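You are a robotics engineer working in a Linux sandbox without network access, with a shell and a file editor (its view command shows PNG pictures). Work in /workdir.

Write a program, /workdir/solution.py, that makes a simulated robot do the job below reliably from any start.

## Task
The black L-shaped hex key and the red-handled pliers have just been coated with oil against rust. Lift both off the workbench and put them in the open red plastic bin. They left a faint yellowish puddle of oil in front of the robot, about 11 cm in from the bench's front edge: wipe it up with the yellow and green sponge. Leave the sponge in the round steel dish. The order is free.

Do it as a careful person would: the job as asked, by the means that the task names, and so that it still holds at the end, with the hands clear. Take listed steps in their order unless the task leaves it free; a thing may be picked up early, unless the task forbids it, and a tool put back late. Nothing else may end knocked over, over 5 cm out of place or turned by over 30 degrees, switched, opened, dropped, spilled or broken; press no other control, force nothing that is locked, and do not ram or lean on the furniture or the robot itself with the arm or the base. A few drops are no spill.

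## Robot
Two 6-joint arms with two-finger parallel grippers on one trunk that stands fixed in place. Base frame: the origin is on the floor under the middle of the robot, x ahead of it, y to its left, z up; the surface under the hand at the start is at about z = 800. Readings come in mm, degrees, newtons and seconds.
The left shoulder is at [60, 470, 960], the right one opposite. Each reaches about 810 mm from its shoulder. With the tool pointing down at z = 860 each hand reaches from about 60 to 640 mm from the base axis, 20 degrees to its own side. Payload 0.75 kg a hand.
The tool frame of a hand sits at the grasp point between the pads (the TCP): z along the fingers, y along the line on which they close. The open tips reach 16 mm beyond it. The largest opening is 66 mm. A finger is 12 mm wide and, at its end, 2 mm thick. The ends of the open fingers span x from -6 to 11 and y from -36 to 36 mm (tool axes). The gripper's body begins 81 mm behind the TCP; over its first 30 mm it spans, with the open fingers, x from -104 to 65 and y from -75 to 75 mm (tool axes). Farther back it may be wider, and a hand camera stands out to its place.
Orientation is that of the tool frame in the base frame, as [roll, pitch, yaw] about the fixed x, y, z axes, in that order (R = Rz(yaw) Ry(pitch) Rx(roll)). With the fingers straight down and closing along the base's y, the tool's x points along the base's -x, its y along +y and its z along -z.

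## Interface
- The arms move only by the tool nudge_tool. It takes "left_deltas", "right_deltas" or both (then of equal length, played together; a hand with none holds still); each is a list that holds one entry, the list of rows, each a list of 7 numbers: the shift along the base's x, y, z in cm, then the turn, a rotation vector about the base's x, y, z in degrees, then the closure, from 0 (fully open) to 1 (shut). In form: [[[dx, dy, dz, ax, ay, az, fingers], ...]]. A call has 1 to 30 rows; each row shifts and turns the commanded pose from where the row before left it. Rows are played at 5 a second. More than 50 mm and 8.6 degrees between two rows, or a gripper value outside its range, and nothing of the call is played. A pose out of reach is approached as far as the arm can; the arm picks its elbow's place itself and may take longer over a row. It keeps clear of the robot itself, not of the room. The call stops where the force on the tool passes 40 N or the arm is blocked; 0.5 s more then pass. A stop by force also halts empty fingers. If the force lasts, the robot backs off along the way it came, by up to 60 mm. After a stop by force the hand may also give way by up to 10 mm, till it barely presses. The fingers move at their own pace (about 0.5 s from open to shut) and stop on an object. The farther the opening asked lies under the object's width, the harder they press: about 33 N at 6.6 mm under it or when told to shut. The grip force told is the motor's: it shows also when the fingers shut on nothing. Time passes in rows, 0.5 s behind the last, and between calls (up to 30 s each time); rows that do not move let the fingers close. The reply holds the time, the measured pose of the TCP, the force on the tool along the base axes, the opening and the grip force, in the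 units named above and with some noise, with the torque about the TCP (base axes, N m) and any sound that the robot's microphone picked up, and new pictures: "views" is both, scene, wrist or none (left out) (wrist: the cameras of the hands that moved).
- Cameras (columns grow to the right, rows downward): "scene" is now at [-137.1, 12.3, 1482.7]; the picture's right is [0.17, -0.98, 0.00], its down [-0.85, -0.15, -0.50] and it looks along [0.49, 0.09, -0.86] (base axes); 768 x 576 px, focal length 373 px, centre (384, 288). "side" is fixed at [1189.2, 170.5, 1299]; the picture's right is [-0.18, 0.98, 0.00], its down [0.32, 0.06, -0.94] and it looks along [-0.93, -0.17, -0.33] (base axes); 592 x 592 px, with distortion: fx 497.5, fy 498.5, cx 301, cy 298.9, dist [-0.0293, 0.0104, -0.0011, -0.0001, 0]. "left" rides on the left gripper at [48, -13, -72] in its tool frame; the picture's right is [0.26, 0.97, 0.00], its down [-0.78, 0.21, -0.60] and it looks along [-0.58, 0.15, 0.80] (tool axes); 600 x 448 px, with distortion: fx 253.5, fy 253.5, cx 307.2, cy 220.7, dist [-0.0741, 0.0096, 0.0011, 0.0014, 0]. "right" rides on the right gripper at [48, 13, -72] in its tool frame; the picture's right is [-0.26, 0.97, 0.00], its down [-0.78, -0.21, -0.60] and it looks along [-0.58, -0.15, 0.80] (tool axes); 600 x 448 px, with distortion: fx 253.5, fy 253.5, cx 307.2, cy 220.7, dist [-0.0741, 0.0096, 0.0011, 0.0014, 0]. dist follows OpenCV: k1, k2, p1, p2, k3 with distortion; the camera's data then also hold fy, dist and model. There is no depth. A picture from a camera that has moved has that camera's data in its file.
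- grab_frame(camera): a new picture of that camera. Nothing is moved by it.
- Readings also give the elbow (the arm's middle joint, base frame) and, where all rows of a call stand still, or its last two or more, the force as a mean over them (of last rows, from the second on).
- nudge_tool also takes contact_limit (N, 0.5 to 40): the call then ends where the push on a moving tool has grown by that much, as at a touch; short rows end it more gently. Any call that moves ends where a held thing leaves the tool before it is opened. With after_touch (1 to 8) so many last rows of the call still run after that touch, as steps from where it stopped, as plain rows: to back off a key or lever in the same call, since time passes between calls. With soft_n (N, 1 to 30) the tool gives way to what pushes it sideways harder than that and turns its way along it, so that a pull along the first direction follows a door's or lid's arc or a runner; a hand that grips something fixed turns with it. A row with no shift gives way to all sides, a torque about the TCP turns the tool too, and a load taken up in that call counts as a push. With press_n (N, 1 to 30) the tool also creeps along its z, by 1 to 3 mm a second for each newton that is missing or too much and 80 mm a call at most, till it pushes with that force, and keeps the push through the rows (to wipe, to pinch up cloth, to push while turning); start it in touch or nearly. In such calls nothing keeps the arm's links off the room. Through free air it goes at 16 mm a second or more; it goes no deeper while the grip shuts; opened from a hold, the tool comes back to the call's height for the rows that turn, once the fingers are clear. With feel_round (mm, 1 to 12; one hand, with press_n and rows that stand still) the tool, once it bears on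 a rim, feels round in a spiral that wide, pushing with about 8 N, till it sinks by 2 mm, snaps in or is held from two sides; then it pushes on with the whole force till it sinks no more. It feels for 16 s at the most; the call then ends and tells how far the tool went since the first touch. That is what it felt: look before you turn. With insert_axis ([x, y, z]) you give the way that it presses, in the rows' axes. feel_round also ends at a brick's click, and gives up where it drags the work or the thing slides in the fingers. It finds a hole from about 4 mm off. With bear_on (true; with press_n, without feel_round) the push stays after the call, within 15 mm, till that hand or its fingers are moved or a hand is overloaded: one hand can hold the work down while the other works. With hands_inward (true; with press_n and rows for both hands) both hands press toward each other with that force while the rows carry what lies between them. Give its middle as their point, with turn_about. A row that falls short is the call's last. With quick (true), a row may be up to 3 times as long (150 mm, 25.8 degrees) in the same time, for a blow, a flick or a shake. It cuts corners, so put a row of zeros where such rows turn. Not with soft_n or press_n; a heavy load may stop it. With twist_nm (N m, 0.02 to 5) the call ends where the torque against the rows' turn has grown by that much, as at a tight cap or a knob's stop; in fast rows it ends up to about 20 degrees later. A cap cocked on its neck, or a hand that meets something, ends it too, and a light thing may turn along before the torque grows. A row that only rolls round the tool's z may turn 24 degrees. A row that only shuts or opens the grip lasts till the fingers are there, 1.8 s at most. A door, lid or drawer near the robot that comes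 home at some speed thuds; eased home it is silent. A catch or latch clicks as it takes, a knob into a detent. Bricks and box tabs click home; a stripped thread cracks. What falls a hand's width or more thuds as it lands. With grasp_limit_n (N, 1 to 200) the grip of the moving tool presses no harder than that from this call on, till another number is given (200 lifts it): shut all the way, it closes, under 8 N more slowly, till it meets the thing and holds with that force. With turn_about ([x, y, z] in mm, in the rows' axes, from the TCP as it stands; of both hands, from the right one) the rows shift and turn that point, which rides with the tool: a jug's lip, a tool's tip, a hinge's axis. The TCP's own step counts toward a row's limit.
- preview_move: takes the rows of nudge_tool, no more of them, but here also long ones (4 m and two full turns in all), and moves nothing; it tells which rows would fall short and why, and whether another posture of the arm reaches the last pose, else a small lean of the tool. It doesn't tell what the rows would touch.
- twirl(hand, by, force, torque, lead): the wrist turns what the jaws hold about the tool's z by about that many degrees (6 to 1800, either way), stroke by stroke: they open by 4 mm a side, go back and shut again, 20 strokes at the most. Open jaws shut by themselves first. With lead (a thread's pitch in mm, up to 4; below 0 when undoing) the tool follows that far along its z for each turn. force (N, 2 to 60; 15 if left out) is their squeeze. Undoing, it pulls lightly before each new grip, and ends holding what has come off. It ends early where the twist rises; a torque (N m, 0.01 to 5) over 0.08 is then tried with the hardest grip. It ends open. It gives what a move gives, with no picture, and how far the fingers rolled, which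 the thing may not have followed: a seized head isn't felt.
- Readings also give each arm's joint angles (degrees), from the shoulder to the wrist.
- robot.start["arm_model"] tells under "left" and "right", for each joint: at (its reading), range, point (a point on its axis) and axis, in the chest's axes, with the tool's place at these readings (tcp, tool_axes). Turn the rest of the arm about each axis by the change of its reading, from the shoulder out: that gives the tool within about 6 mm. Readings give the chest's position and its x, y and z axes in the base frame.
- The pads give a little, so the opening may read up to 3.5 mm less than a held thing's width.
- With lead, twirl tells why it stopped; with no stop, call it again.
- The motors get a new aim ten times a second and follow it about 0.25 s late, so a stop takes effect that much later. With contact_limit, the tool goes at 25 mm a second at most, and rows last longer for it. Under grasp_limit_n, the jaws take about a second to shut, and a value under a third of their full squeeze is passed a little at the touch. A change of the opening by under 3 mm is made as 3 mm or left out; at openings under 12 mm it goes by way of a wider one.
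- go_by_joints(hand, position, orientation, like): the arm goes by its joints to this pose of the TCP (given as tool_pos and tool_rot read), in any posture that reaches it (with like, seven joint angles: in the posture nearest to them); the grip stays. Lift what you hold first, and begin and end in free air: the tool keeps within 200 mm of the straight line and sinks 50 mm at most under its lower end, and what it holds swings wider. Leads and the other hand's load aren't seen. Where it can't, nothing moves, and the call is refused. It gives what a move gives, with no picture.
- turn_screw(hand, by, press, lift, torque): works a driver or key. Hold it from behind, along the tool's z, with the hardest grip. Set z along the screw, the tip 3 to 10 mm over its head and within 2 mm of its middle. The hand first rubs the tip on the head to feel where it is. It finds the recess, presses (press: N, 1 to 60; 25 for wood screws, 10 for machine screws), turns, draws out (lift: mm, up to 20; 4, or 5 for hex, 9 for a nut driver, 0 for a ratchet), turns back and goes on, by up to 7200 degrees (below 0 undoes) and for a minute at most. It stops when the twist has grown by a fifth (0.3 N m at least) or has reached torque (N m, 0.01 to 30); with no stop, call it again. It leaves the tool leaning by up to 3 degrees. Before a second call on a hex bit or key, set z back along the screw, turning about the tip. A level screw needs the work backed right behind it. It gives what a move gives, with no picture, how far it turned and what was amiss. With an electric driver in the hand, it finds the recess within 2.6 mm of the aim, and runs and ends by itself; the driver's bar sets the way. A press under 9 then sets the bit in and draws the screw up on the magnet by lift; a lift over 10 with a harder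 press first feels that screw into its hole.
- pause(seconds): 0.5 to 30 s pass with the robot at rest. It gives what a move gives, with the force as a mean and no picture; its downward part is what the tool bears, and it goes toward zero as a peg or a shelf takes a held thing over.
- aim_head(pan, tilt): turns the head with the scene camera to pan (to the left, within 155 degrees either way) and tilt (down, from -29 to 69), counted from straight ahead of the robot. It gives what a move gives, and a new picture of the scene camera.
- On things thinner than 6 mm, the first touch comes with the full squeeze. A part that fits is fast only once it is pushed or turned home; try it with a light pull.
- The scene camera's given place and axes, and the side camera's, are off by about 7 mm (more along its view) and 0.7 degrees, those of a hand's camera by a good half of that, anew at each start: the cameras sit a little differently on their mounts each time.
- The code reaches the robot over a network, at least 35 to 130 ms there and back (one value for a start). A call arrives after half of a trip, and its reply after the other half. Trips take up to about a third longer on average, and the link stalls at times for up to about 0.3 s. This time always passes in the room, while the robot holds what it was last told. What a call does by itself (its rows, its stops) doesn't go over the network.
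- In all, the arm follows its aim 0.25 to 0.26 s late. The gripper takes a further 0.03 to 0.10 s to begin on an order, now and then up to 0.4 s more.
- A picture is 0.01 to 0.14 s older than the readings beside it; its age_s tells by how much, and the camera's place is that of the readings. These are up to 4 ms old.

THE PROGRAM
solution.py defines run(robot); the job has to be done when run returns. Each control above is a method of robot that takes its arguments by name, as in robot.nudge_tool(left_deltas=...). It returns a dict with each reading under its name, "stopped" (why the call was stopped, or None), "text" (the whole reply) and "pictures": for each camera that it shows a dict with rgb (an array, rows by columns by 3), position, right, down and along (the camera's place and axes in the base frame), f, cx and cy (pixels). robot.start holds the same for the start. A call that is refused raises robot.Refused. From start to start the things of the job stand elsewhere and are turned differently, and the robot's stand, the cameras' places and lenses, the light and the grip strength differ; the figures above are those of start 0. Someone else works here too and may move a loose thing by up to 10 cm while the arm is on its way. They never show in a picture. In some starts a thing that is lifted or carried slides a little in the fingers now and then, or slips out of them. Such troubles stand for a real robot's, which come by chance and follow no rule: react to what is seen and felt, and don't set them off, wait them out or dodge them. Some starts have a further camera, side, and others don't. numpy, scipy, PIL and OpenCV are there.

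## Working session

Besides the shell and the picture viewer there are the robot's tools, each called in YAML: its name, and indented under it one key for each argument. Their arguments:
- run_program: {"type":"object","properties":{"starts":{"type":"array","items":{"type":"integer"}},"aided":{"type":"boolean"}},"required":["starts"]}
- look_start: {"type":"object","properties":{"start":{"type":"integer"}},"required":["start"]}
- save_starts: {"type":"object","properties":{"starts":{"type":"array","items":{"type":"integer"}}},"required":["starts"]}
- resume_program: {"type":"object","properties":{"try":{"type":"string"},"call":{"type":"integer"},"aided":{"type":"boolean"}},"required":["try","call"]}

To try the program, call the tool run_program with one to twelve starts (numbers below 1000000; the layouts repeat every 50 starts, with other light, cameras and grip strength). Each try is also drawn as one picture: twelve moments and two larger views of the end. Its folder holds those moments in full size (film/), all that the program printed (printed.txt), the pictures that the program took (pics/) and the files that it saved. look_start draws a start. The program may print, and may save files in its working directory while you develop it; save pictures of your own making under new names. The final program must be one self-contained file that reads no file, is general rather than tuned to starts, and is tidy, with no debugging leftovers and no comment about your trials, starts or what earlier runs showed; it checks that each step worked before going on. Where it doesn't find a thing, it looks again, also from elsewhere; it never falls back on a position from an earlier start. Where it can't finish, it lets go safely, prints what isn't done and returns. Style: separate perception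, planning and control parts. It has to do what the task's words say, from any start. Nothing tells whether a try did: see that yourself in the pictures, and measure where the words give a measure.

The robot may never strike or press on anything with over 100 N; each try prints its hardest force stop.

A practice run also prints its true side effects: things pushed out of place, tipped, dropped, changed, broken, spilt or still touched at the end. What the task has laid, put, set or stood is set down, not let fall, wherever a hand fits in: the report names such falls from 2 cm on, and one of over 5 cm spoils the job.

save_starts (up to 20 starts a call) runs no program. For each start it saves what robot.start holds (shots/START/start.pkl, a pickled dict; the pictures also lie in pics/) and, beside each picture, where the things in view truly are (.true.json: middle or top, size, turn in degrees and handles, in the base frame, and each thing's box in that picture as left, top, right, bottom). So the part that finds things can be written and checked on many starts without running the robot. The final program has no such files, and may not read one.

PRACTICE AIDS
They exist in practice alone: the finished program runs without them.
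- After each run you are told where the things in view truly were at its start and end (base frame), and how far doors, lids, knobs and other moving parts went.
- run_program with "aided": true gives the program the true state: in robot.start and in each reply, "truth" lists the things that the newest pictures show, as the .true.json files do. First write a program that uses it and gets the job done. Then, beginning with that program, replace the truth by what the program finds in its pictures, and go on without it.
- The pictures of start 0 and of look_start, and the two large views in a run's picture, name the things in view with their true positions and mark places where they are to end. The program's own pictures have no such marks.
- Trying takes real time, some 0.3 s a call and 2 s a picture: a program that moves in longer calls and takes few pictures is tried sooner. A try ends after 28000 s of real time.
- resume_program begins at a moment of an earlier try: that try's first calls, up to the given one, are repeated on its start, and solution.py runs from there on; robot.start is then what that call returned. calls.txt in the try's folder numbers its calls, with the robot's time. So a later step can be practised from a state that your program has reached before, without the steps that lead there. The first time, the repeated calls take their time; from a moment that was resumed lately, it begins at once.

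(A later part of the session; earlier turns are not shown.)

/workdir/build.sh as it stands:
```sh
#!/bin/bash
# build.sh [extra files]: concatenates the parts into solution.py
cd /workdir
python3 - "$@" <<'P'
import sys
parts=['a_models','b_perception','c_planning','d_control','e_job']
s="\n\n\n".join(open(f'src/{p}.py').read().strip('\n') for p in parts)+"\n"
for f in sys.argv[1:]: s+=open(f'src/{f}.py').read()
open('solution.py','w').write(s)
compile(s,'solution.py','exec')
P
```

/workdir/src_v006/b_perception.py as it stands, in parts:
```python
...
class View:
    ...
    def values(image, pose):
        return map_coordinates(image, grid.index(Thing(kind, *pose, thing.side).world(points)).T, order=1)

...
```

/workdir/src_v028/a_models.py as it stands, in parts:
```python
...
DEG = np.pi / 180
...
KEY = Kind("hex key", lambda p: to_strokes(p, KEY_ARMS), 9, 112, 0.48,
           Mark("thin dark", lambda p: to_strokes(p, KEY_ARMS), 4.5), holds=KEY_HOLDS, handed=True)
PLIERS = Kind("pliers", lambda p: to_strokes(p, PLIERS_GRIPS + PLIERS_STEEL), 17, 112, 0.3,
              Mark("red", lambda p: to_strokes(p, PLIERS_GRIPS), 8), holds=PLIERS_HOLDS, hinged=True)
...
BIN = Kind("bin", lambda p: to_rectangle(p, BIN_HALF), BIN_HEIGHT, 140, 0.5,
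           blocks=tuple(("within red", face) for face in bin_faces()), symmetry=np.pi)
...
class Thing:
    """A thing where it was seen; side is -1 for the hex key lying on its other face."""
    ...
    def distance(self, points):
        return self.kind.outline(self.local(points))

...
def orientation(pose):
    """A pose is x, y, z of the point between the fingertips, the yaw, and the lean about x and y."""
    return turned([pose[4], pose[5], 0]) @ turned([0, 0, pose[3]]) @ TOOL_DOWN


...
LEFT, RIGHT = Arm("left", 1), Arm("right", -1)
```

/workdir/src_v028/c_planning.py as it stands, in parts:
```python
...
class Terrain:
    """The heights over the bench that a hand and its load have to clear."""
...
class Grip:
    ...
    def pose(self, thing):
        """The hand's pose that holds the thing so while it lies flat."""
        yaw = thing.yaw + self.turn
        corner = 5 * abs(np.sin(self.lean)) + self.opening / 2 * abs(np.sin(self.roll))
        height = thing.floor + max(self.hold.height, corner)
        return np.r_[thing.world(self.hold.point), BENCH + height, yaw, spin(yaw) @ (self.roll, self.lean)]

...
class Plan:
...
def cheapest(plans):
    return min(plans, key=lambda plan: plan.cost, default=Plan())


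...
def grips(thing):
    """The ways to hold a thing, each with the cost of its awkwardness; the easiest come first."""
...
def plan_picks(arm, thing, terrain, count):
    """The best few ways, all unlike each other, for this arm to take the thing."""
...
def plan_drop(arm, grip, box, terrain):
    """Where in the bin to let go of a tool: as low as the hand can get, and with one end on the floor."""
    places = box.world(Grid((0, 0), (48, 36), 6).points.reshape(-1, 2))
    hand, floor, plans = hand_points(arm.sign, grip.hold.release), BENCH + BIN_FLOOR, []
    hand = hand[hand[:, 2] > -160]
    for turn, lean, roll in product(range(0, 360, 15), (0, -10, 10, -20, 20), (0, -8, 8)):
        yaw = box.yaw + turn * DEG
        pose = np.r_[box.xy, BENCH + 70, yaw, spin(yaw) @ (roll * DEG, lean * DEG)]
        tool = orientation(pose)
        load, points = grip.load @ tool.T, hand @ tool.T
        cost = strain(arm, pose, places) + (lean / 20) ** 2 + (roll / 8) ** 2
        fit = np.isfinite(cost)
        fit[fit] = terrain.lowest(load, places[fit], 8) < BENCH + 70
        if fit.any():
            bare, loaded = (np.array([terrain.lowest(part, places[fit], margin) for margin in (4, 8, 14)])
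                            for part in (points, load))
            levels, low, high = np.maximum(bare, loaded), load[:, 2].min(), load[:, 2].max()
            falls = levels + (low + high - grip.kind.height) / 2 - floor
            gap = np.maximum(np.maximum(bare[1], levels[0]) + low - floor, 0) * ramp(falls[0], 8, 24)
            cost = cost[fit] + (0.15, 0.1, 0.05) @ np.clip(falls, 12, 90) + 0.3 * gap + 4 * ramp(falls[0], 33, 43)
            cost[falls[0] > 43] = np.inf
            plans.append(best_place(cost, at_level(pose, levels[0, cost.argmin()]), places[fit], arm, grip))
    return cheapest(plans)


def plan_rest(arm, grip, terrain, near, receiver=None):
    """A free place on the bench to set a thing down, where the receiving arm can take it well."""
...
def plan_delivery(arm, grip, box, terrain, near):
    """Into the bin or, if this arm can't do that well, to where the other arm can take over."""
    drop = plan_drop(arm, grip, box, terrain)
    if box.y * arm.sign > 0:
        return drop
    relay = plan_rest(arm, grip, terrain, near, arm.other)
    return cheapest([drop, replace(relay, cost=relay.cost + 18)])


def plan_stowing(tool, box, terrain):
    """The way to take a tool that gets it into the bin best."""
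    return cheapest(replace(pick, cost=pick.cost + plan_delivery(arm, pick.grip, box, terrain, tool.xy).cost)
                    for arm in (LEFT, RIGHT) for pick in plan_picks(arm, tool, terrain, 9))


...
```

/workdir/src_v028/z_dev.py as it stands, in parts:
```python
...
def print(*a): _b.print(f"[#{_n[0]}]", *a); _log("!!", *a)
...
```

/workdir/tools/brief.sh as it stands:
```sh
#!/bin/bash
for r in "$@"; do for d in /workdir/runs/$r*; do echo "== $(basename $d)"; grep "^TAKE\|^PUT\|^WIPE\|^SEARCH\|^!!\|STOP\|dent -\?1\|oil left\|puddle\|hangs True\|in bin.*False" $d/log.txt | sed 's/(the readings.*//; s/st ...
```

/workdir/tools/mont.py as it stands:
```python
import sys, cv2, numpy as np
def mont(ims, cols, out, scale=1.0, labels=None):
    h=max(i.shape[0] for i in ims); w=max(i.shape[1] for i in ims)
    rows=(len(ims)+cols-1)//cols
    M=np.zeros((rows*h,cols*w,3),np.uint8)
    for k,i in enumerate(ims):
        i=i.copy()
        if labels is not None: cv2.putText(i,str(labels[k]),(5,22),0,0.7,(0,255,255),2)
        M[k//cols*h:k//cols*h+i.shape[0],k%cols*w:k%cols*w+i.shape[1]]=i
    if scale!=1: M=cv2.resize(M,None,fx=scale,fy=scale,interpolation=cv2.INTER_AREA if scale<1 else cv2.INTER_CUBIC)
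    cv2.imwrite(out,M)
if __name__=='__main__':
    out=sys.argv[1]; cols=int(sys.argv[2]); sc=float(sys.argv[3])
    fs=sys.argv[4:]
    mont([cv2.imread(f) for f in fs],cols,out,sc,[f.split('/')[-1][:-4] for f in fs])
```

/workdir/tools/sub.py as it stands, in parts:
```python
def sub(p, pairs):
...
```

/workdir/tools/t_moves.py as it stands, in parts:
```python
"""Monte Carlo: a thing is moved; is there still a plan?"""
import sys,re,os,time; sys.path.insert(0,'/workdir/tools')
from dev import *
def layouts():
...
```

```bash
cd /workdir && tools/brief.sh 032_start53; awk '/PUT left hex/{f=1} f{print} /in bin hex/{f=0}' runs/032_start53/log.txt | grep -v "track " | tail -34 | cut -c1-170 | head -24; grep "survey #4" runs/032_start53/log.txt; grep RELEASE runs/032_start53/log.txt; ls runs/032_start53/held*
```

```text
== 032_start53
TAKE right hex key at (58, 0) turn 180 lean -24 roll 0 open 38 cost 22.4 [555.9 -53.5 802. ] [391.8  12.6 -20.4]
PUT right hex key cost 15.7 [366.2  37.3 848.5] [270.5  20.    0.2]
TAKE right pliers at (-27, 0) turn 0 lean -8 roll 0 open 66 cost 26.8 [ 449.1 -132.8  800.7] [ 0.2  0.  -8. ]
PUT right pliers cost 26.1 [377.9  73.4 851.1] [270.5  20.    0.2]
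  puddle [ 388.6 -120.6] area 6048 strength 0.084
TAKE right sponge at (0, 0) turn 180 lean -16 roll 0 open 66 cost 6.7 [ 409.7 -349.   809. ] [283.8 -15.5  -3.8]
WIPE right cost 4.9 [ 316. -114.  809.] [450.  16.  -0.] [[[316.0, -114.0], [472.0, -114.0]], [[316.0, -141.0], [472.0, -141.0]]]
PUT right sponge cost 0.5 [ 548.8 -305.4  823. ] [375.    4.1 -15.5]
  oil left 0 mm2; film max 0.006 mean -0.004 of 0.084
!! Done.
  survey #4 moved=True bin(377.8,79.4,270.5,1 m0.92 v1.00) sponge0(409.7,-349.0,103.8,1 m0.81 v1.00) dish(548.8,-305.4,3.2,1 m0.75 v1.00) pliers(476.1,-132.7,0.2,1 s0 m0.70 v1.00) hex key(605.2,-23.0,211.8,-1 m0.83 v0.82)
  survey #42 moved=False 
  RELEASE hex key z 855.4 load low 810 high 896
  RELEASE pliers z 851.4 load low 804 high 903
  RELEASE sponge from z 822.9
runs/032_start53/held043.png
runs/032_start53/held108.png
runs/032_start53/held175.png
runs/032_start53/held230.png
```

```bash
cd /workdir && awk '/PUT right hex/{f=1} f{print} /in bin hex/{f=0}' runs/032_start53/log.txt | grep -v "track " | tail -32 | cut -c1-170 | head -20; python3 tools/mont.py view/m.png 3 1 runs/032_start53/held043.png runs/032_start53/held108.png runs/032_start53/film/02*.png runs/032_start53/film/03*.png runs/032_start53/film/05*.png runs/032_start53/film/04*.png; ls runs/032_start53/film
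```

```text
    #52 t76 right 2 rows [ -0.7  -1.5 -15. ]  -> w 8.3 g 33.3 F [6.2, 9.0, 4.0]  
      goal [366.2  37.3 914.2] [-89.5  20.    0.2] err [-1.  -2.2 -6.5] [ 0.1 -0.1  0.2]
    #53 t77 right 2 rows [ 0.9  2.2 -8. ]  -> w 8.3 g 32.9 F [-1.8, -1.7, 2.9]  
      goal [366.2  37.3 899.7] [-89.5  20.    0.2] err [-0.1 -1.2  5.9] [ 0.1  0.1 -0. ]
    #54 t78 right 2 rows [ 0.1  1.2 -8. ]  -> w 8.3 g 33.0 F [2.4, 3.5, 6.5]  
      goal [366.2  37.3 897.6] [-89.5  20.    0.2] err [2.  0.9 1. ] [ 0.2  0.4 -0.2]
    #55 t79 right 2 rows [-2.  -0.8 -7.9]  -> w 8.3 g 32.9 F [0.2, -0.1, 3.5]  
      goal [366.2  37.3 890.7] [-89.5  20.    0.2] err [ 1.3 -0.2  0. ] [-0.5 -0.1 -0.1]
    #56 t80 right 2 rows [-1.3  0.2 -8. ]  -> w 8.3 g 32.6 F [3.9, 3.7, 5.7]  
      goal [366.2  37.3 882.7] [-89.5  20.    0.2] err [ 0.6 -0.5 -0.7] [ 0.   0.1 -0. ]
    #57 t81 right 2 rows [-0.6  0.5 -6.5]  -> w 8.3 g 32.7 F [1.8, 2.7, 5.3]  
      goal [366.2  37.3 875.5] [-89.5  20.    0.2] err [0.  0.1 0.8] [-0.1  0.2 -0.1]
  survey #58 moved=False 
    #59 t86 right 2 rows [  0.  -0. -15.]  -> w 8.3 g 32.5 F [3.0, 4.2, 5.8]  
      goal [366.2  37.3 861.3] [-89.5  20.    0.2] err [-1.3  0.1  0.2] [-0.  -0.   0.2]
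    #60 t86 right 2 rows [ 1.2 -0.1 -8. ]  -> w 8.3 g 33.2 F [2.9, 4.1, 8.4]  
      goal [366.2  37.3 853.5] [-89.5  20.    0.2] err [-0.7  0.   1.7] [-0.1 -0.   0. ]
    #61 t88 right 2 rows [ 0.7 -0.  -8. ]  -> w 8.3 g 33.1 F [3.4, 4.6, 15.5]  
      goal [366.2  37.3 847.2] [-89.5  20.    0.2] err [0.2 2.6 8.7] [-0.1  0.9 -0.1]
    #62 t89 right 2 rows [ 0.   0.  10.3]  -> w 8.3 g 32.7 F [-3.0, -3.2, 3.9]  
00_0s.png
01_22s.png
02_43s.png
03_74s.png
04_104s.png
05_147s.png
06_177s.png
07_199s.png
08_268s.png
09_338s.png
10_362s.png
11_363s.png
```

View /workdir/view/m.png

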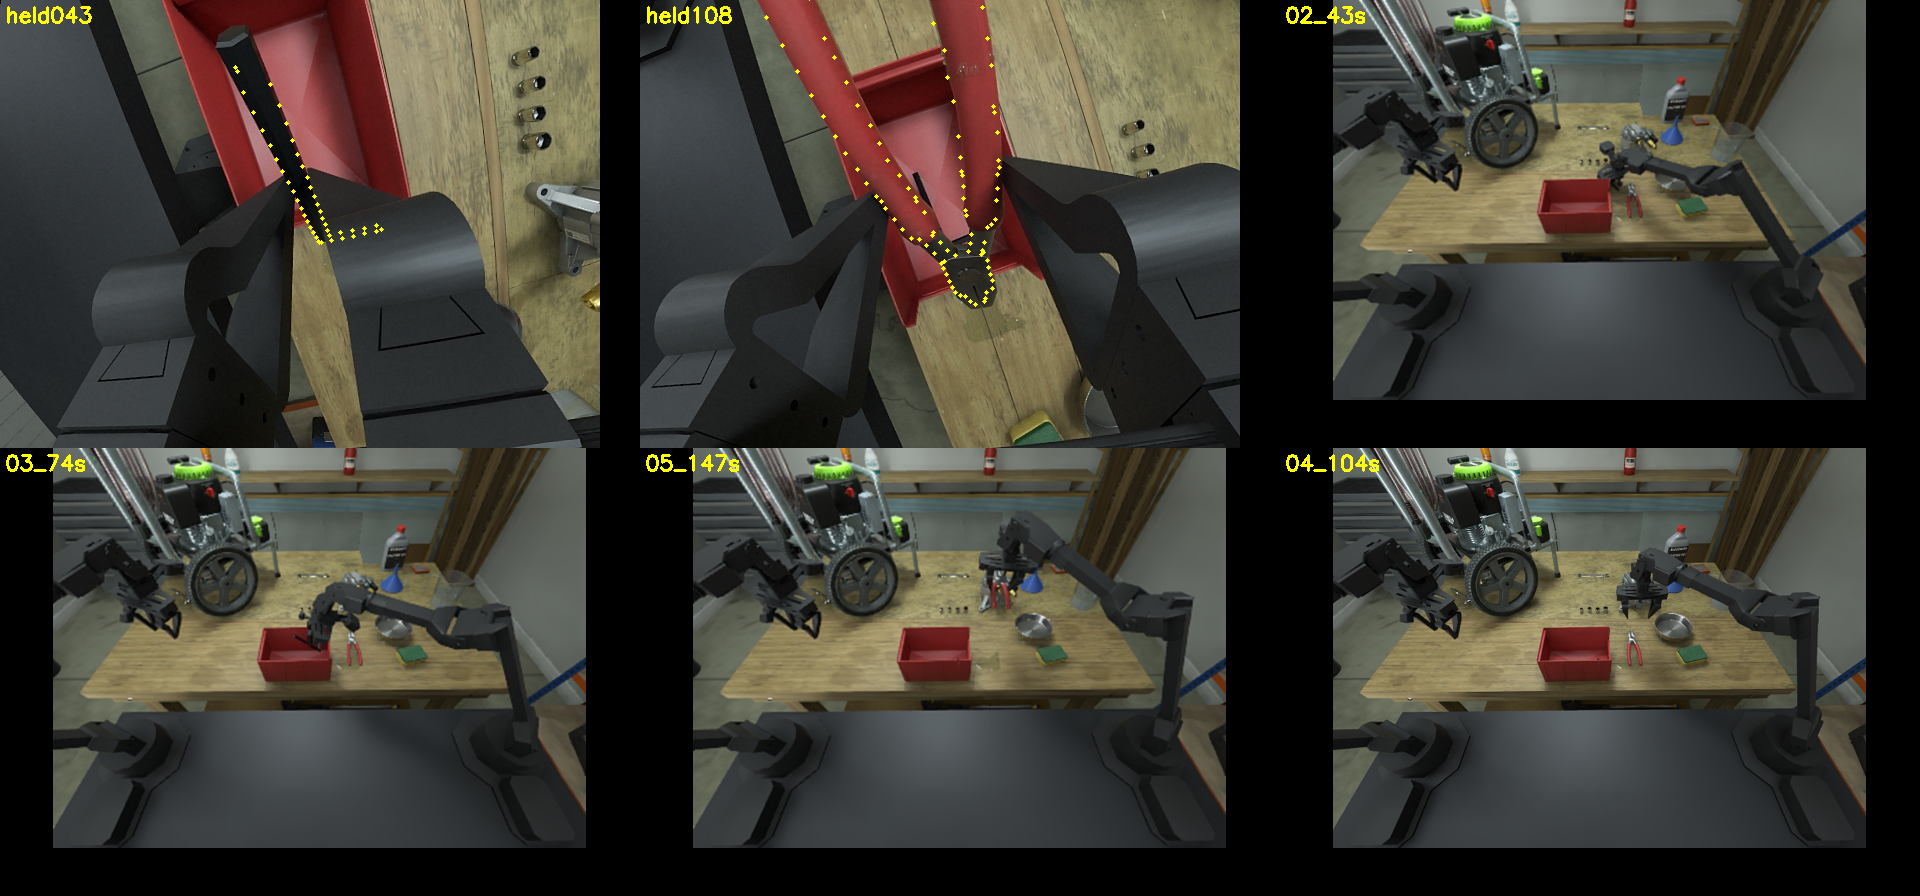

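```bash
cd /workdir && cat > tools/t_choice.py <<'P'
import sys; sys.path.insert(0,'/workdir/tools')
from t_moves import *
for s,(th0,edge,clutter) in sorted(layouts().items()):
    th=dict(th0); o=f'{s:2d}'
    for tool in (KEY,PLIERS):
        t=th.pop(tool); T=Terrain(edge,clutter,th.values()); t0=time.time()
        p=plan_stowing(t,th[BIN],T); q=plan_delivery(p.arm,p.grip,th[BIN],T,t.xy); g=p.grip
        load=(g.load@orientation(q.pose).T)[:,2]
        o+=f" | {p.arm.name[0]} {g.hold.point} l{g.lean/DEG:.0f} r{g.roll/DEG:.0f} "+(f"fall {q.pose[2]+(load.min()+load.max()-tool.height)/2-804:.0f}" if th[BIN].distance(q.pose)<0 else f'relay {q.pose[:2].round()}')
    print(o,flush=True)
P
python3 tools/t_choice.py > /tmp/c0.txt &
sleep 3; python3 - <<'P'
import sys; sys.path.insert(0,'/workdir/tools')
from sub import sub
sub('/workdir/src/c_planning.py',[('''    relay = plan_rest(arm, grip, terrain, near, arm.other)
    return cheapest([drop, replace(relay, cost=relay.cost + 18)])''','''    relay = plan_rest(arm, grip, terrain, near, arm.other)
    upright = grips(Thing(grip.kind, 0, 0, 0, grip.side))[0][1]
    return cheapest([drop, replace(relay, cost=relay.cost + 7 + plan_drop(arm.other, upright, box, terrain).cost)])''')])
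P
python3 tools/t_choice.py > /tmp/c1.txt; wait; cat /tmp/c1.txt; diff /tmp/c0.txt /tmp/c1.txt
```

```text
 0 | l (42, 0) l-16 r0 fall 15 | r (-27, 0) l0 r0 relay [314. -23.]
 1 | l (42, 0) l0 r16 fall 10 | l (-27, 0) l32 r0 fall 32
 2 | l (42, 0) l16 r8 fall 15 | l (-14, 0) l-32 r4 fall 33
 3 | r (58, 0) l-24 r0 fall 38 | r (-27, 0) l-8 r0 fall 40
 4 | l (75, 0) l-24 r8 fall 4 | r (-27, 0) l0 r0 relay [314. -23.]
 5 | l (42, 0) l-16 r8 fall 8 | l (-27, 0) l-40 r-4 fall 32
 6 | l (58, 0) l32 r0 fall 20 | r (-27, 0) l-8 r0 relay [340.  -7.]
 7 | l (42, 0) l-16 r-8 fall 15 | r (-27, 0) l0 r0 relay [339. -39.]
 8 | l (42, 0) l0 r-8 fall 12 | l (-27, 0) l32 r0 fall 32
 9 | l (0, 22) l-16 r0 fall 5 | r (-27, 0) l-8 r0 relay [307.  14.]
10 | l (58, 0) l-16 r0 fall 6 | r (-27, 0) l0 r0 relay [334. -43.]
11 | l (42, 0) l-16 r16 fall 11 | r (-27, 0) l-8 r0 relay [340.   7.]
12 | l (42, 0) l-16 r0 fall 6 | r (-27, 0) l-8 r0 relay [319. -79.]
13 | l (58, 0) l16 r16 fall 15 | r (-27, 0) l0 r0 relay [354. -43.]
14 | l (42, 0) l-8 r0 fall 2 | l (-27, 0) l32 r0 fall 32
15 | l (42, 0) l-16 r0 fall 6 | r (-27, 0) l0 r0 relay [287.   6.]
16 | l (58, 0) l0 r0 fall 10 | l (-27, 0) l-24 r0 fall 35
17 | l (28, 0) l-24 r8 fall 16 | r (-27, 0) l-8 r0 relay [340.  -7.]
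18 | l (0, 22) l-32 r8 fall 10 | r (-27, 0) l-8 r0 relay [340.  -7.]
19 | l (0, 22) l-16 r0 fall 5 | r (-27, 0) l-8 r0 relay [300.   7.]
20 | l (42, 0) l-8 r0 fall 2 | l (-27, 0) l16 r4 fall 25
21 | l (0, 22) l-8 r0 fall 3 | r (-27, 0) l0 r0 relay [326. -17.]
22 | l (28, 0) l16 r-8 fall 15 | l (-27, 0) l-32 r0 fall 32
23 | l (42, 0) l-8 r0 fall 2 | l (-27, 0) l32 r0 fall 32
24 | l (58, 0) l8 r-24 fall 13 | r (-27, 0) l-8 r0 relay [366. -77.]
25 | l (58, 0) l-24 r16 fall 16 | r (-27, 0) l-24 r0 relay [400.  33.]
26 | l (58, 0) l16 r-16 fall 11 | r (-27, 0) l-8 r0 relay [340.  -7.]
27 | l (58, 0) l24 r-8 fall 16 | l (-27, 0) l32 r4 fall 33
28 | l (42, 0) l0 r0 fall 10 | l (-27, 0) l16 r0 fall 25
29 | l (42, 0) l-16 r0 fall 6 | l (-27, 0) l32 r0 fall 32
3c3
<  2 | l (42, 0) l16 r8 fall 15 | r (-27, 0) l0 r0 relay [280.  -7.]
---
>  2 | l (42, 0) l16 r8 fall 15 | l (-14, 0) l-32 r4 fall 33
6c6
<  5 | l (42, 0) l-16 r8 fall 8 | r (-27, 0) l-8 r0 relay [313.  14.]
---
>  5 | l (42, 0) l-16 r8 fall 8 | l (-27, 0) l-40 r-4 fall 32
28c28
< 27 | l (58, 0) l24 r-8 fall 16 | r (-27, 0) l0 r0 relay [321. -21.]
---
> 27 | l (58, 0) l24 r-8 fall 16 | l (-27, 0) l32 r4 fall 33
```

```bash
cd /workdir && cp src_v028/c_planning.py src/c_planning.py && cat > /tmp/t3.py <<'P'
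import sys; sys.path.insert(0,'/workdir/tools')
from t_moves import *
th0,edge,clutter=layouts()[3]
th=dict(th0)
for tool in (KEY,PLIERS):
    t=th.pop(tool); T=Terrain(edge,clutter,th.values()); box=th[BIN]
    for arm in (LEFT,RIGHT):
        for p in plan_picks(arm,t,T,9):
            g=p.grip; q=plan_drop(arm,g,box,T); r=plan_rest(arm,g,T,t.xy,arm.other) if arm is RIGHT else Plan()
            o=f"{tool.name} {arm.name} {g.hold.point} t{g.turn/DEG:.0f} l{g.lean/DEG:.0f} r{g.roll/DEG:.0f} pick {p.cost:.1f} drop {q.cost:.1f}"
            if q:
                load=(g.load@orientation(q.pose).T)[:,2]; o+=f" fall {q.pose[2]+(load.min()+load.max()-tool.height)/2-804:.0f} tilt {q.pose[4:]/DEG}"
            print(o, f"relay {r.cost:.1f} {r.pose[:2] if r else ''}")
P
python3 /tmp/t3.py
```

```text
hex key left (0, 22) t90 l-40 r8 pick 20.1 drop 3.6 fall 11 tilt [0. 0.] relay inf 
hex key left (0, 22) t270 l40 r0 pick 21.0 drop 3.6 fall 11 tilt [0. 0.] relay inf 
hex key right (42, 0) t180 l-32 r0 pick 4.6 drop 18.6 fall 38 tilt [10.    0.09] relay inf 
hex key right (28, 0) t180 l-40 r0 pick 6.4 drop 24.0 fall 34 tilt [  8.66 -19.72] relay 22.8 [ 326.   -155.75]
hex key right (58, 0) t180 l-24 r0 pick 6.6 drop 15.7 fall 38 tilt [20.    0.17] relay inf 
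hex key right (75, 0) t180 l-16 r0 pick 13.6 drop 12.4 fall 32 tilt [20.    0.17] relay inf 
pliers right (-27, 0) t0 l0 r0 pick 0.5 drop 30.6 fall 39 tilt [20.    0.17] relay inf 
pliers right (-27, 0) t0 l-8 r0 pick 0.7 drop 26.1 fall 40 tilt [20.    0.17] relay inf 
pliers right (-27, 0) t180 l0 r0 pick 1.1 drop 32.8 fall 36 tilt [19.36 -5.01] relay inf 
pliers right (-27, 0) t0 l8 r0 pick 1.1 drop 30.3 fall 42 tilt [21.35 -2.89] relay inf 
pliers right (-27, 0) t180 l8 r0 pick 1.2 drop 28.8 fall 40 tilt [20.    0.17] relay inf 
pliers right (-27, 0) t0 l-16 r0 pick 1.3 drop 36.0 fall 40 tilt [20.    0.17] relay inf 
pliers right (-27, 0) t180 l-8 r0 pick 1.5 drop 37.3 fall 37 tilt [19.36 -5.01] relay inf 
pliers right (-27, 0) t180 l16 r0 pick 1.8 drop 33.6 fall 43 tilt [20.    0.17] relay inf 
pliers right (-27, 0) t0 l-24 r0 pick 2.3 drop 33.8 fall 38 tilt [20.    0.17] relay inf 
```

```bash
cd /workdir && sed -i 's/4 \* ramp(falls\[0\], 33, 43)/10 * ramp(falls[0], 34, 42)/' src/c_planning.py && python3 tools/t_choice.py > /tmp/c1.txt; diff /tmp/c0.txt /tmp/c1.txt; python3 /tmp/t3.py | grep pliers
```

```text
4c4
<  3 | r (58, 0) l-24 r0 fall 38 | r (-27, 0) l-8 r0 fall 40
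---
>  3 | r (58, 0) l-24 r0 fall 31 | r (-27, 0) l-8 r0 fall 40
pliers right (-27, 0) t0 l0 r0 pick 0.5 drop 34.3 fall 39 tilt [20.    0.17] relay inf 
pliers right (-27, 0) t0 l-8 r0 pick 0.7 drop 31.1 fall 40 tilt [20.    0.17] relay inf 
pliers right (-27, 0) t180 l0 r0 pick 1.1 drop 34.2 fall 36 tilt [19.36 -5.01] relay inf 
pliers right (-27, 0) t0 l8 r0 pick 1.1 drop 36.5 fall 42 tilt [21.35 -2.89] relay inf 
pliers right (-27, 0) t180 l8 r0 pick 1.2 drop 33.8 fall 40 tilt [20.    0.17] relay inf 
pliers right (-27, 0) t0 l-16 r0 pick 1.3 drop 39.6 fall 38 tilt [21.35 -2.89] relay inf 
pliers right (-27, 0) t180 l-8 r0 pick 1.5 drop 39.6 fall 37 tilt [19.36 -5.01] relay inf 
pliers right (-27, 0) t180 l16 r0 pick 1.8 drop 39.8 fall 43 tilt [20.    0.17] relay inf 
pliers right (-27, 0) t0 l-24 r0 pick 2.3 drop 36.4 fall 38 tilt [20.    0.17] relay inf 
```

```bash
cd /workdir && ./build.sh z_dev
```

```text
(no output)
```

run_program:
  starts: [103,153,59,63,66]

```text
start 103: the program ran to its end; ended at 450 s after 359 calls; force stops 0; side effects: pliers was let fall 3 cm into its place; picture: runs/033_start103/film.png
truly, at the start (base frame, mm): hex key middle [547.0, -36.0, 805.0], turned 121.0 degrees; parts bin middle [372.0, 80.0, 862.0], turned 1.0 degrees; pliers middle [451.0, -138.0, 808.0], turned 0.0 degrees; sponge middle [400.0, -342.0, 816.0]; steel parts dish middle [540.0, -300.0, 821.0], turned -90.0 degrees; right washer wheel middle [685.0, 387.0, 953.0], turned to 0.0 degrees (shut 0.0, open 360.0); new pump inlet nut middle [661.0, -157.0, 937.0], turned to -0.0 degrees (shut 0.0, open 360.0); hose coupler middle [743.0, 646.0, 1169.0], turned -135.0 degrees; dipstick middle [818.0, 437.0, 1101.0], turned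 -124.0 degrees; oil filler neck middle [830.0, 439.0, 1090.0], slid to -0.0 (shut 0.0, open 0.0); fuel tank middle [820.0, 528.0, 1192.0], slid to -0.0 (shut 0.0, open 0.0); pump bolt middle [645.0, 688.0, 806.0], turned -138.0 degrees
truly, at the end (base frame, mm): hex key middle [376.0, 41.0, 809.0], turned 164.0 degrees; parts bin middle [372.0, 81.0, 862.0], turned 1.0 degrees; pliers middle [364.0, 72.0, 815.0], turned -89.0 degrees; sponge middle [540.0, -299.0, 830.0]; steel parts dish middle [540.0, -300.0, 821.0], turned -90.0 degrees; right washer wheel middle [685.0, 387.0, 953.0], turned to 0.0 degrees (shut 0.0, open 360.0)
truly, parts that move: right washer wheel turns from 0 (shut) to 360 (open) degrees: 0 at the start, 0 to 0 on the way, 0 at the end; new pump inlet nut turns from 0 (shut) to 360 (open) degrees: -0 at the start, -0 to -0 on the way, -0 at the end; oil filler neck slides from 0 (shut) to 0 (open) mm: -0 at the start, -0 to -0 on the way, -0 at the end; fuel tank slides from 0 (shut) to 0 (open) mm: -0 at the start, -0 to -0 on the way, -0 at the end; new pump soap barb slides from 0 (shut) to 0 (open) mm: 0 at the start, 0 to 0 on the way, 0 at the end
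[#202] Looking again: a finger landed on the sponge.
[#234] Looking again: a finger landed on the sponge.
[#359] Done.

start 153: the program ran to its end; ended at 534 s after 389 calls; force stops 0; side effects: none; picture: runs/033_start153/film.png
truly, at the start (base frame, mm): hex key middle [547.0, -36.0, 805.0], turned 121.0 degrees; parts bin middle [372.0, 80.0, 862.0], turned 1.0 degrees; pliers middle [451.0, -138.0, 808.0], turned 0.0 degrees; sponge middle [400.0, -342.0, 816.0]; steel parts dish middle [540.0, -300.0, 821.0], turned -90.0 degrees; right washer wheel middle [685.0, 387.0, 953.0], turned to 0.0 degrees (shut 0.0, open 360.0); hose coupler middle [743.0, 646.0, 1169.0], turned -135.0 degrees; new pump inlet nut middle [661.0, -157.0, 937.0], turned to -0.0 degrees (shut 0.0, open 360.0); dipstick middle [818.0, 437.0, 1101.0], turned -124.0 degrees; oil filler neck middle [830.0, 439.0, 1090.0], slid to -0.0 (shut 0.0, open 0.0); fuel tank middle [820.0, 528.0, 1192.0], slid to -0.0 (shut 0.0, open 0.0); pump bolt middle [645.0, 688.0, 806.0], turned -138.0 degrees
truly, at the end (base frame, mm): hex key middle [370.0, 44.0, 809.0], turned 163.0 degrees; parts bin middle [372.0, 80.0, 862.0], turned 1.0 degrees; pliers middle [390.0, 104.0, 820.0], turned 88.0 degrees; sponge middle [546.0, -306.0, 830.0]; steel parts dish middle [540.0, -300.0, 821.0], turned -90.0 degrees; right washer wheel middle [685.0, 387.0, 953.0], turned to 0.0 degrees (shut 0.0, open 360.0)
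truly, parts that move: right washer wheel turns from 0 (shut) to 360 (open) degrees: 0 at the start, 0 to 0 on the way, 0 at the end; new pump inlet nut turns from 0 (shut) to 360 (open) degrees: -0 at the start, -0 to -0 on the way, -0 at the end; oil filler neck slides from 0 (shut) to 0 (open) mm: -0 at the start, -0 to -0 on the way, -0 at the end; fuel tank slides from 0 (shut) to 0 (open) mm: -0 at the start, -0 to -0 on the way, -0 at the end; new pump soap barb slides from 0 (shut) to 0 (open) mm: 0 at the start, 0 to 0 on the way, 0 at the end
[#183] Looking again: the pliers slipped out of the fingers.
[#389] Done.

start 59: the program ran to its end; ended at 526 s after 378 calls; force stops 0; side effects: hex key was dropped, not set down; hex key was let fall 13 cm into its place; pliers was let fall 2 cm into its place; picture: runs/033_start59/film.png
truly, at the start (base frame, mm): hex key middle [474.0, 19.0, 805.0], turned 156.0 degrees; parts bin middle [320.0, 312.0, 862.0], turned 80.0 degrees; pliers middle [401.0, -88.0, 808.0], turned 0.0 degrees; sponge middle [265.0, -271.0, 816.0]; steel parts dish middle [450.0, -245.0, 821.0], turned 78.0 degrees; new pump inlet nut middle [611.0, -107.0, 937.0], turned to -0.0 degrees (shut 0.0, open 360.0); socket middle [615.0, 58.0, 813.0], turned -75.0 degrees; socket middle [619.0, 94.0, 813.0], turned -95.0 degrees; socket middle [615.0, 130.0, 813.0], turned -115.0 degrees; socket middle [619.0, 22.0, 813.0], turned -55.0 degrees
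truly, at the end (base frame, mm): hex key middle [281.0, 323.0, 809.0], turned 46.0 degrees; parts bin middle [319.0, 311.0, 862.0], turned 80.0 degrees; pliers middle [328.0, 318.0, 816.0], turned 168.0 degrees; sponge middle [448.0, -253.0, 830.0]; steel parts dish middle [450.0, -245.0, 821.0], turned 78.0 degrees; right washer wheel middle [635.0, 437.0, 953.0], turned to 0.0 degrees (shut 0.0, open 360.0)
truly, parts that move: new pump inlet nut turns from 0 (shut) to 360 (open) degrees: -0 at the start, -0 to -0 on the way, -0 at the end; right washer wheel turns from 0 (shut) to 360 (open) degrees: 0 at the start, 0 to 0 on the way, 0 at the end; new pump soap barb slides from 0 (shut) to 0 (open) mm: 0 at the start, 0 to 0 on the way, 0 at the end
[#52] Looking again: the hex key slipped out of the fingers.
[#229] Looking again: a finger landed on the sponge.
[#232] Looking again: something on the bench has moved.
[#378] Done.

start 63: the program ran to its end; ended at 484 s after 357 calls; force stops 0; side effects: pliers was let fall 2 cm into its place; picture: runs/033_start63/film.png
truly, at the start (base frame, mm): hex key middle [505.0, 9.0, 805.0], turned 96.0 degrees; parts bin middle [360.0, 191.0, 862.0], turned -37.0 degrees; pliers middle [469.0, -120.0, 808.0], turned 93.0 degrees; sponge middle [366.0, -325.0, 816.0]; steel parts dish middle [506.0, -356.0, 821.0], turned -178.0 degrees; right washer wheel middle [685.0, 387.0, 953.0], turned to 0.0 degrees (shut 0.0, open 360.0); new pump inlet nut middle [661.0, -157.0, 937.0], turned to -0.0 degrees (shut 0.0, open 360.0); hose coupler middle [743.0, 646.0, 1169.0], turned -135.0 degrees; dipstick middle [818.0, 437.0, 1101.0], turned -124.0 degrees; oil filler neck middle [830.0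, 439.0, 1090.0], slid to -0.0 (shut 0.0, open 0.0); fuel tank middle [820.0, 528.0, 1192.0], slid to -0.0 (shut 0.0, open 0.0); pump bolt middle [645.0, 688.0, 806.0], turned -138.0 degrees
truly, at the end (base frame, mm): hex key middle [356.0, 174.0, 809.0], turned -112.0 degrees; parts bin middle [360.0, 191.0, 862.0], turned -38.0 degrees; pliers middle [369.0, 192.0, 821.0], turned 51.0 degrees; sponge middle [510.0, -368.0, 830.0]; steel parts dish middle [506.0, -356.0, 821.0], turned -178.0 degrees; right washer wheel middle [685.0, 387.0, 953.0], turned to 0.0 degrees (shut 0.0, open 360.0)
truly, parts that move: right washer wheel turns from 0 (shut) to 360 (open) degrees: 0 at the start, 0 to 0 on the way, 0 at the end; new pump inlet nut turns from 0 (shut) to 360 (open) degrees: -0 at the start, -0 to -0 on the way, -0 at the end; oil filler neck slides from 0 (shut) to 0 (open) mm: -0 at the start, -0 to -0 on the way, -0 at the end; fuel tank slides from 0 (shut) to 0 (open) mm: -0 at the start, -0 to -0 on the way, -0 at the end; new pump soap barb slides from 0 (shut) to 0 (open) mm: 0 at the start, 0 to 0 on the way, 0 at the end
[#357] Done.

start 66: the program ran to its end; ended at 493 s after 375 calls; force stops 0; side effects: pliers was let fall 2 cm into its place; picture: runs/033_start66/film.png
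truly, at the start (base frame, mm): hex key middle [487.0, 134.0, 805.0], turned -81.0 degrees; parts bin middle [302.0, 235.0, 862.0], turned 18.0 degrees; pliers middle [415.0, -13.0, 808.0], turned 175.0 degrees; sponge middle [314.0, -132.0, 816.0]; steel parts dish middle [490.0, -200.0, 821.0], turned -90.0 degrees; new pump inlet nut middle [611.0, -57.0, 937.0], turned to -0.0 degrees (shut 0.0, open 360.0)
truly, at the end (base frame, mm): hex key middle [302.0, 260.0, 809.0], turned -36.0 degrees; parts bin middle [306.0, 231.0, 862.0], turned 18.0 degrees; pliers middle [303.0, 221.0, 816.0], turned -70.0 degrees; sponge middle [488.0, -201.0, 830.0]; steel parts dish middle [490.0, -200.0, 821.0], turned -90.0 degrees; right washer wheel middle [636.0, 486.0, 953.0], turned to 0.0 degrees (shut 0.0, open 360.0)
truly, parts that move: new pump inlet nut turns from 0 (shut) to 360 (open) degrees: -0 at the start, -0 to -0 on the way, -0 at the end; right washer wheel turns from 0 (shut) to 360 (open) degrees: 0 at the start, 0 to 0 on the way, 0 at the end; new pump soap barb slides from 0 (shut) to 0 (open) mm: 0 at the start, 0 to 0 on the way, 0 at the end
[#175] Looking again: a finger landed on the sponge.
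[#206] Looking again: a finger landed on the sponge.
[#375] Done.
```

```bash
cd /workdir && sed -n '/^TAKE/,/in bin hex/p' runs/033_start59/log.txt | sed '/in bin hex/q' | grep -v "track \|^      goal" | cut -c1-200 | sed -n '1p;26,70p'; echo; sed -n '/^TAKE/,/in bin hex/p' runs/024_start8/log.txt | sed '/in bin hex/q' | grep -v "track \|^      goal" | cut -c1-200 | sed -n '1p;30,56p'
```

```text
TAKE left hex key at (42, 0) turn 180 lean 8 roll -16 open 38 cost 10.1 [486.3  22.1 805.9] [426.7 -13.7 -11.5]
    #27 t51 left 4 rows [0. 0. 0.] {'grasp_limit_n': 200.0} -> w 15.1 g 0.1 F [5.3, -3.2, 5.5]  
    #28 t52 left 2 rows [-0.5  0.5 -5. ]  -> w 15.6 g 1.6 F [9.7, -9.1, 11.9]  
    #29 t53 left 1 rows [0. 0. 4.]  -> w 15.1 g 0.5 F [2.6, -2.9, 6.7]  
    #30 t54 left 4 rows [0. 0. 0.] {'grasp_limit_n': 200.0} -> w 9.7 g 26.4 F [1.0, -0.8, 4.9]  
    #31 t56 left 4 rows [0. 0. 0.] {'grasp_limit_n': 200.0} -> w 9.7 g 26.0 F [1.1, -0.5, 4.3]  
    #32 t57 left 2 rows [ 0.  0. 12.]  -> w 9.4 g 26.3 F [-5.3, 4.6, -0.2]  
    #33 t58 left 2 rows [ 1.6 -1.3 11.7]  -> w 9.2 g 25.9 F [4.8, -3.7, -3.1]  
    #34 t59 left 2 rows [ 2.3 -1.7 10.9]  -> w 8.5 g 25.7 F [4.1, -5.7, -6.0]  
    #35 t60 left 2 rows [ 2.2 -1.6  9.3]  -> w 8.5 g 26.3 F [1.2, -0.7, -8.0]  
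    #36 t61 left 1 rows [ 0.5 -1.5  7.4]  -> w 8.5 g 26.1 F [5.8, -6.4, -6.7]  
    #37 t62 left 1 rows [0.2 0.9 7. ]  -> w 8.3 g 26.2 F [-2.4, 1.8, -9.6]  
PUT left hex key cost 5.0 [275.2 309.2 819.5] [291.5  -2.9   7.4]
    #38 t63 left 2 rows [ 0.  0. 12.]  -> w 8.3 g 25.9 F [-1.4, 1.9, -9.1]  
    #39 t64 left 2 rows [-1.   0.8 12. ]  -> w 8.3 g 25.8 F [2.5, -1.8, -9.5]  
    #40 t65 left 2 rows [-1.7  0.5 12. ]  -> w 8.3 g 26.8 F [-1.8, 1.3, -9.6]  
    #41 t68 left 9 rows [ -2.7   2.1 165.6]  -> w 8.3 g 25.7 F [-1.2, 2.0, -9.2]  
    #42 t74 left 30 rows [-211.9  280.1  -14. ]  -> w 8.3 g 26.0 F [11.1, -8.0, 4.1]  
  survey #43 moved=False 
    #44 t78 left 1 rows [0. 0. 0.] {'views': 'wrist'} -> w 8.3 g 25.7 F [7.5, -5.8, 1.5]  
  look left ok=True shift [-0.7 10.5 -6.3] twist [ 4.7 -0.1 -0.5] pose [ 275.4  309.3 1047. ] [-68.6  -2.3  11.6] offs [array([1.5, 2.5, 1.2])]
    #45 t79 left 2 rows [ -1.4   0.2 -14.7]  -> w 8.3 g 26.1 F [12.1, -6.2, 6.2]  
    #46 t80 left 2 rows [  0.1  -1.7 -15. ]  -> w 8.3 g 26.3 F [12.5, -5.6, 4.7]  
    #47 t81 left 2 rows [  0.9  -0.7 -15. ]  -> w 8.3 g 26.5 F [8.5, -5.5, 5.6]  
    #48 t82 left 2 rows [  1.2  -0.3 -15. ]  -> w 8.3 g 26.1 F [0.1, -2.4, 7.5]  
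    #49 t83 left 2 rows [  0.5  -0.5 -15.1]  -> w 8.3 g 26.2 F [2.2, 0.6, 6.6]  
    #50 t84 left 2 rows [ -0.8   0.3 -15. ]  -> w 8.3 g 26.0 F [1.3, -0.5, 6.9]  
    #51 t86 left 2 rows [  0.   -0.4 -15. ]  -> w 0.0 g 19.4 F [-0.8, 0.3, -0.8] STOP stopped in row 2 (left hand): the held thing left the tool; the commanded pose is now the measured one  | heard: t
    #52 t87 left 6 rows [0. 0. 0.]  -> w 0.0 g 19.0 F [-0.9, -0.1, -0.6] STOP stopped in row 1 (left hand): the held thing left the tool; the commanded pose is now the measured one 
!! Looking again: the hex key slipped out of the fingers.
SEARCH hex key
    #53 t88 left 2 rows [ 0.   0.  37.6]  -> w 0.0 g 19.9 F [1.3, 0.6, -8.9]  
    #54 t90 left 10 rows [ -9.5  72.  102.8]  -> w 0.0 g 19.2 F [0.1, -1.7, -9.7]  
  survey #55 moved=False 
    #56 t96 left 4 rows [  7.3 -43.3 -92.4]  -> w 65.6 g 0.2 F [1.0, -0.2, 7.3]  
    #57 t97 left 1 rows [0. 0. 0.] {'views': 'wrist'} -> w 65.6 g 0.0 F [0.7, 1.1, 7.1]  
  look left ok=True shift [ 2.2  6.4 -7.3] twist [ 5.4  0.3 -0. ] pose [ 276.6  333.2 1000.2] [-31.    0.2  -1.4] offs [array([1.3, 3.1, 0.8])]
  in bin hex key True hex key(301.2,273.1,135.8,-1 m0.91 v1.00)

TAKE left hex key at (42, 0) turn 180 lean 0 roll -8 open 38 cost 5.6 [463.9  59.1 802.6] [406.8  -5.5  -5.8]
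    #31 t52 left 2 rows [ 0.   0.  14.6]  -> w 14.9 g 0.1 F [-0.6, 0.7, 5.3]  
    #32 t53 left 4 rows [0. 0. 0.] {'grasp_limit_n': 200.0} -> w 9.0 g 26.3 F [2.4, -2.9, 4.8]  
    #33 t54 left 4 rows [0. 0. 0.] {'grasp_limit_n': 200.0} -> w 9.0 g 26.2 F [2.1, -3.6, 5.3]  
    #34 t56 left 2 rows [ 0.   0.  10.4]  -> w 8.7 g 25.4 F [-1.7, 2.2, -0.5]  
    #35 t56 left 2 rows [ 2.  -2.4 10. ]  -> w 8.4 g 26.5 F [-9.2, 9.4, -4.0]  
    #36 t58 left 2 rows [ 1.7 -2.6  8.2]  -> w 8.4 g 25.3 F [11.3, -12.2, -5.4]  
    #37 t58 left 2 rows [ 0.5 -1.   8.1]  -> w 8.4 g 26.1 F [14.9, -17.2, -6.1]  
    #38 t59 left 1 rows [-0.1  0.3  7. ]  -> w 8.4 g 25.9 F [6.1, -6.1, -8.3]  
    #39 t60 left 1 rows [-0.2 -0.3  7. ]  -> w 8.4 g 26.3 F [8.1, -9.2, -6.5]  
PUT left hex key cost 4.0 [333.7 364.1 818.6] [415.3   8.2  -5.7]
    #40 t62 left 2 rows [ 0.  0. 12.]  -> w 8.4 g 26.1 F [0.2, 0.2, -9.8]  
    #41 t62 left 2 rows [ 0.5 -0.2 12. ]  -> w 8.4 g 26.1 F [-1.6, 0.0, -9.4]  
    #42 t63 left 2 rows [-0.8  0.9 12. ]  -> w 8.4 g 25.6 F [13.2, -12.7, -6.3]  
    #43 t66 left 9 rows [ -3.9   4.1 166.3]  -> w 8.4 g 25.9 F [1.1, -1.1, -8.1]  
    #44 t70 left 15 rows [-135.8  303.5  -11.9]  -> w 0.0 g 20.4 F [-2.7, 0.3, -1.8] STOP stopped in row 15 (left hand): the held thing left the tool; the commanded pose is now the measured one  | hea
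    #45 t72 left 6 rows [0. 0. 0.]  -> w 0.0 g 20.4 F [-2.3, 0.2, -1.9]  
!! Looking again: the hex key slipped out of the fingers.
SEARCH hex key
    #46 t76 left 16 rows [-66.3  15.5  39.5]  -> w 0.0 g 20.2 F [1.4, -1.4, -8.5]  
  survey #47 moved=False 
    #48 t80 left 4 rows [ 21.2 -20.8 -86.2]  -> w 66.0 g 0.0 F [0.7, 0.3, 5.4]  
    #49 t81 left 1 rows [0. 0. 0.] {'views': 'wrist'} -> w 66.0 g 0.0 F [-1.5, 2.4, 3.8]  
  look left ok=True shift [-8.2  9.3  5.9] twist [-3.8  2.3 -0.2] pose [ 278.7  353.8 1001.8] [-26.2  -2.3  -1.8] offs [array([-1.1, -1.2,  2.6])]
  in bin hex key True hex key(370.2,364.6,280.7,-1 m0.75 v1.00)
```

```bash
cd /workdir && python3 tools/mont.py view/m.png 3 1 $(ls runs/033_start59/held*.png | head -1) $(ls runs/024_start8/held*.png | head -1) $(ls runs/024_start9/held*.png | head -1) $(ls runs/031_start58/held*.png | head -1) $(ls runs/029_start19/held*.png | head -1) $(ls runs/029_start21/held*.png | head -1)
```

```text
(no output)
```

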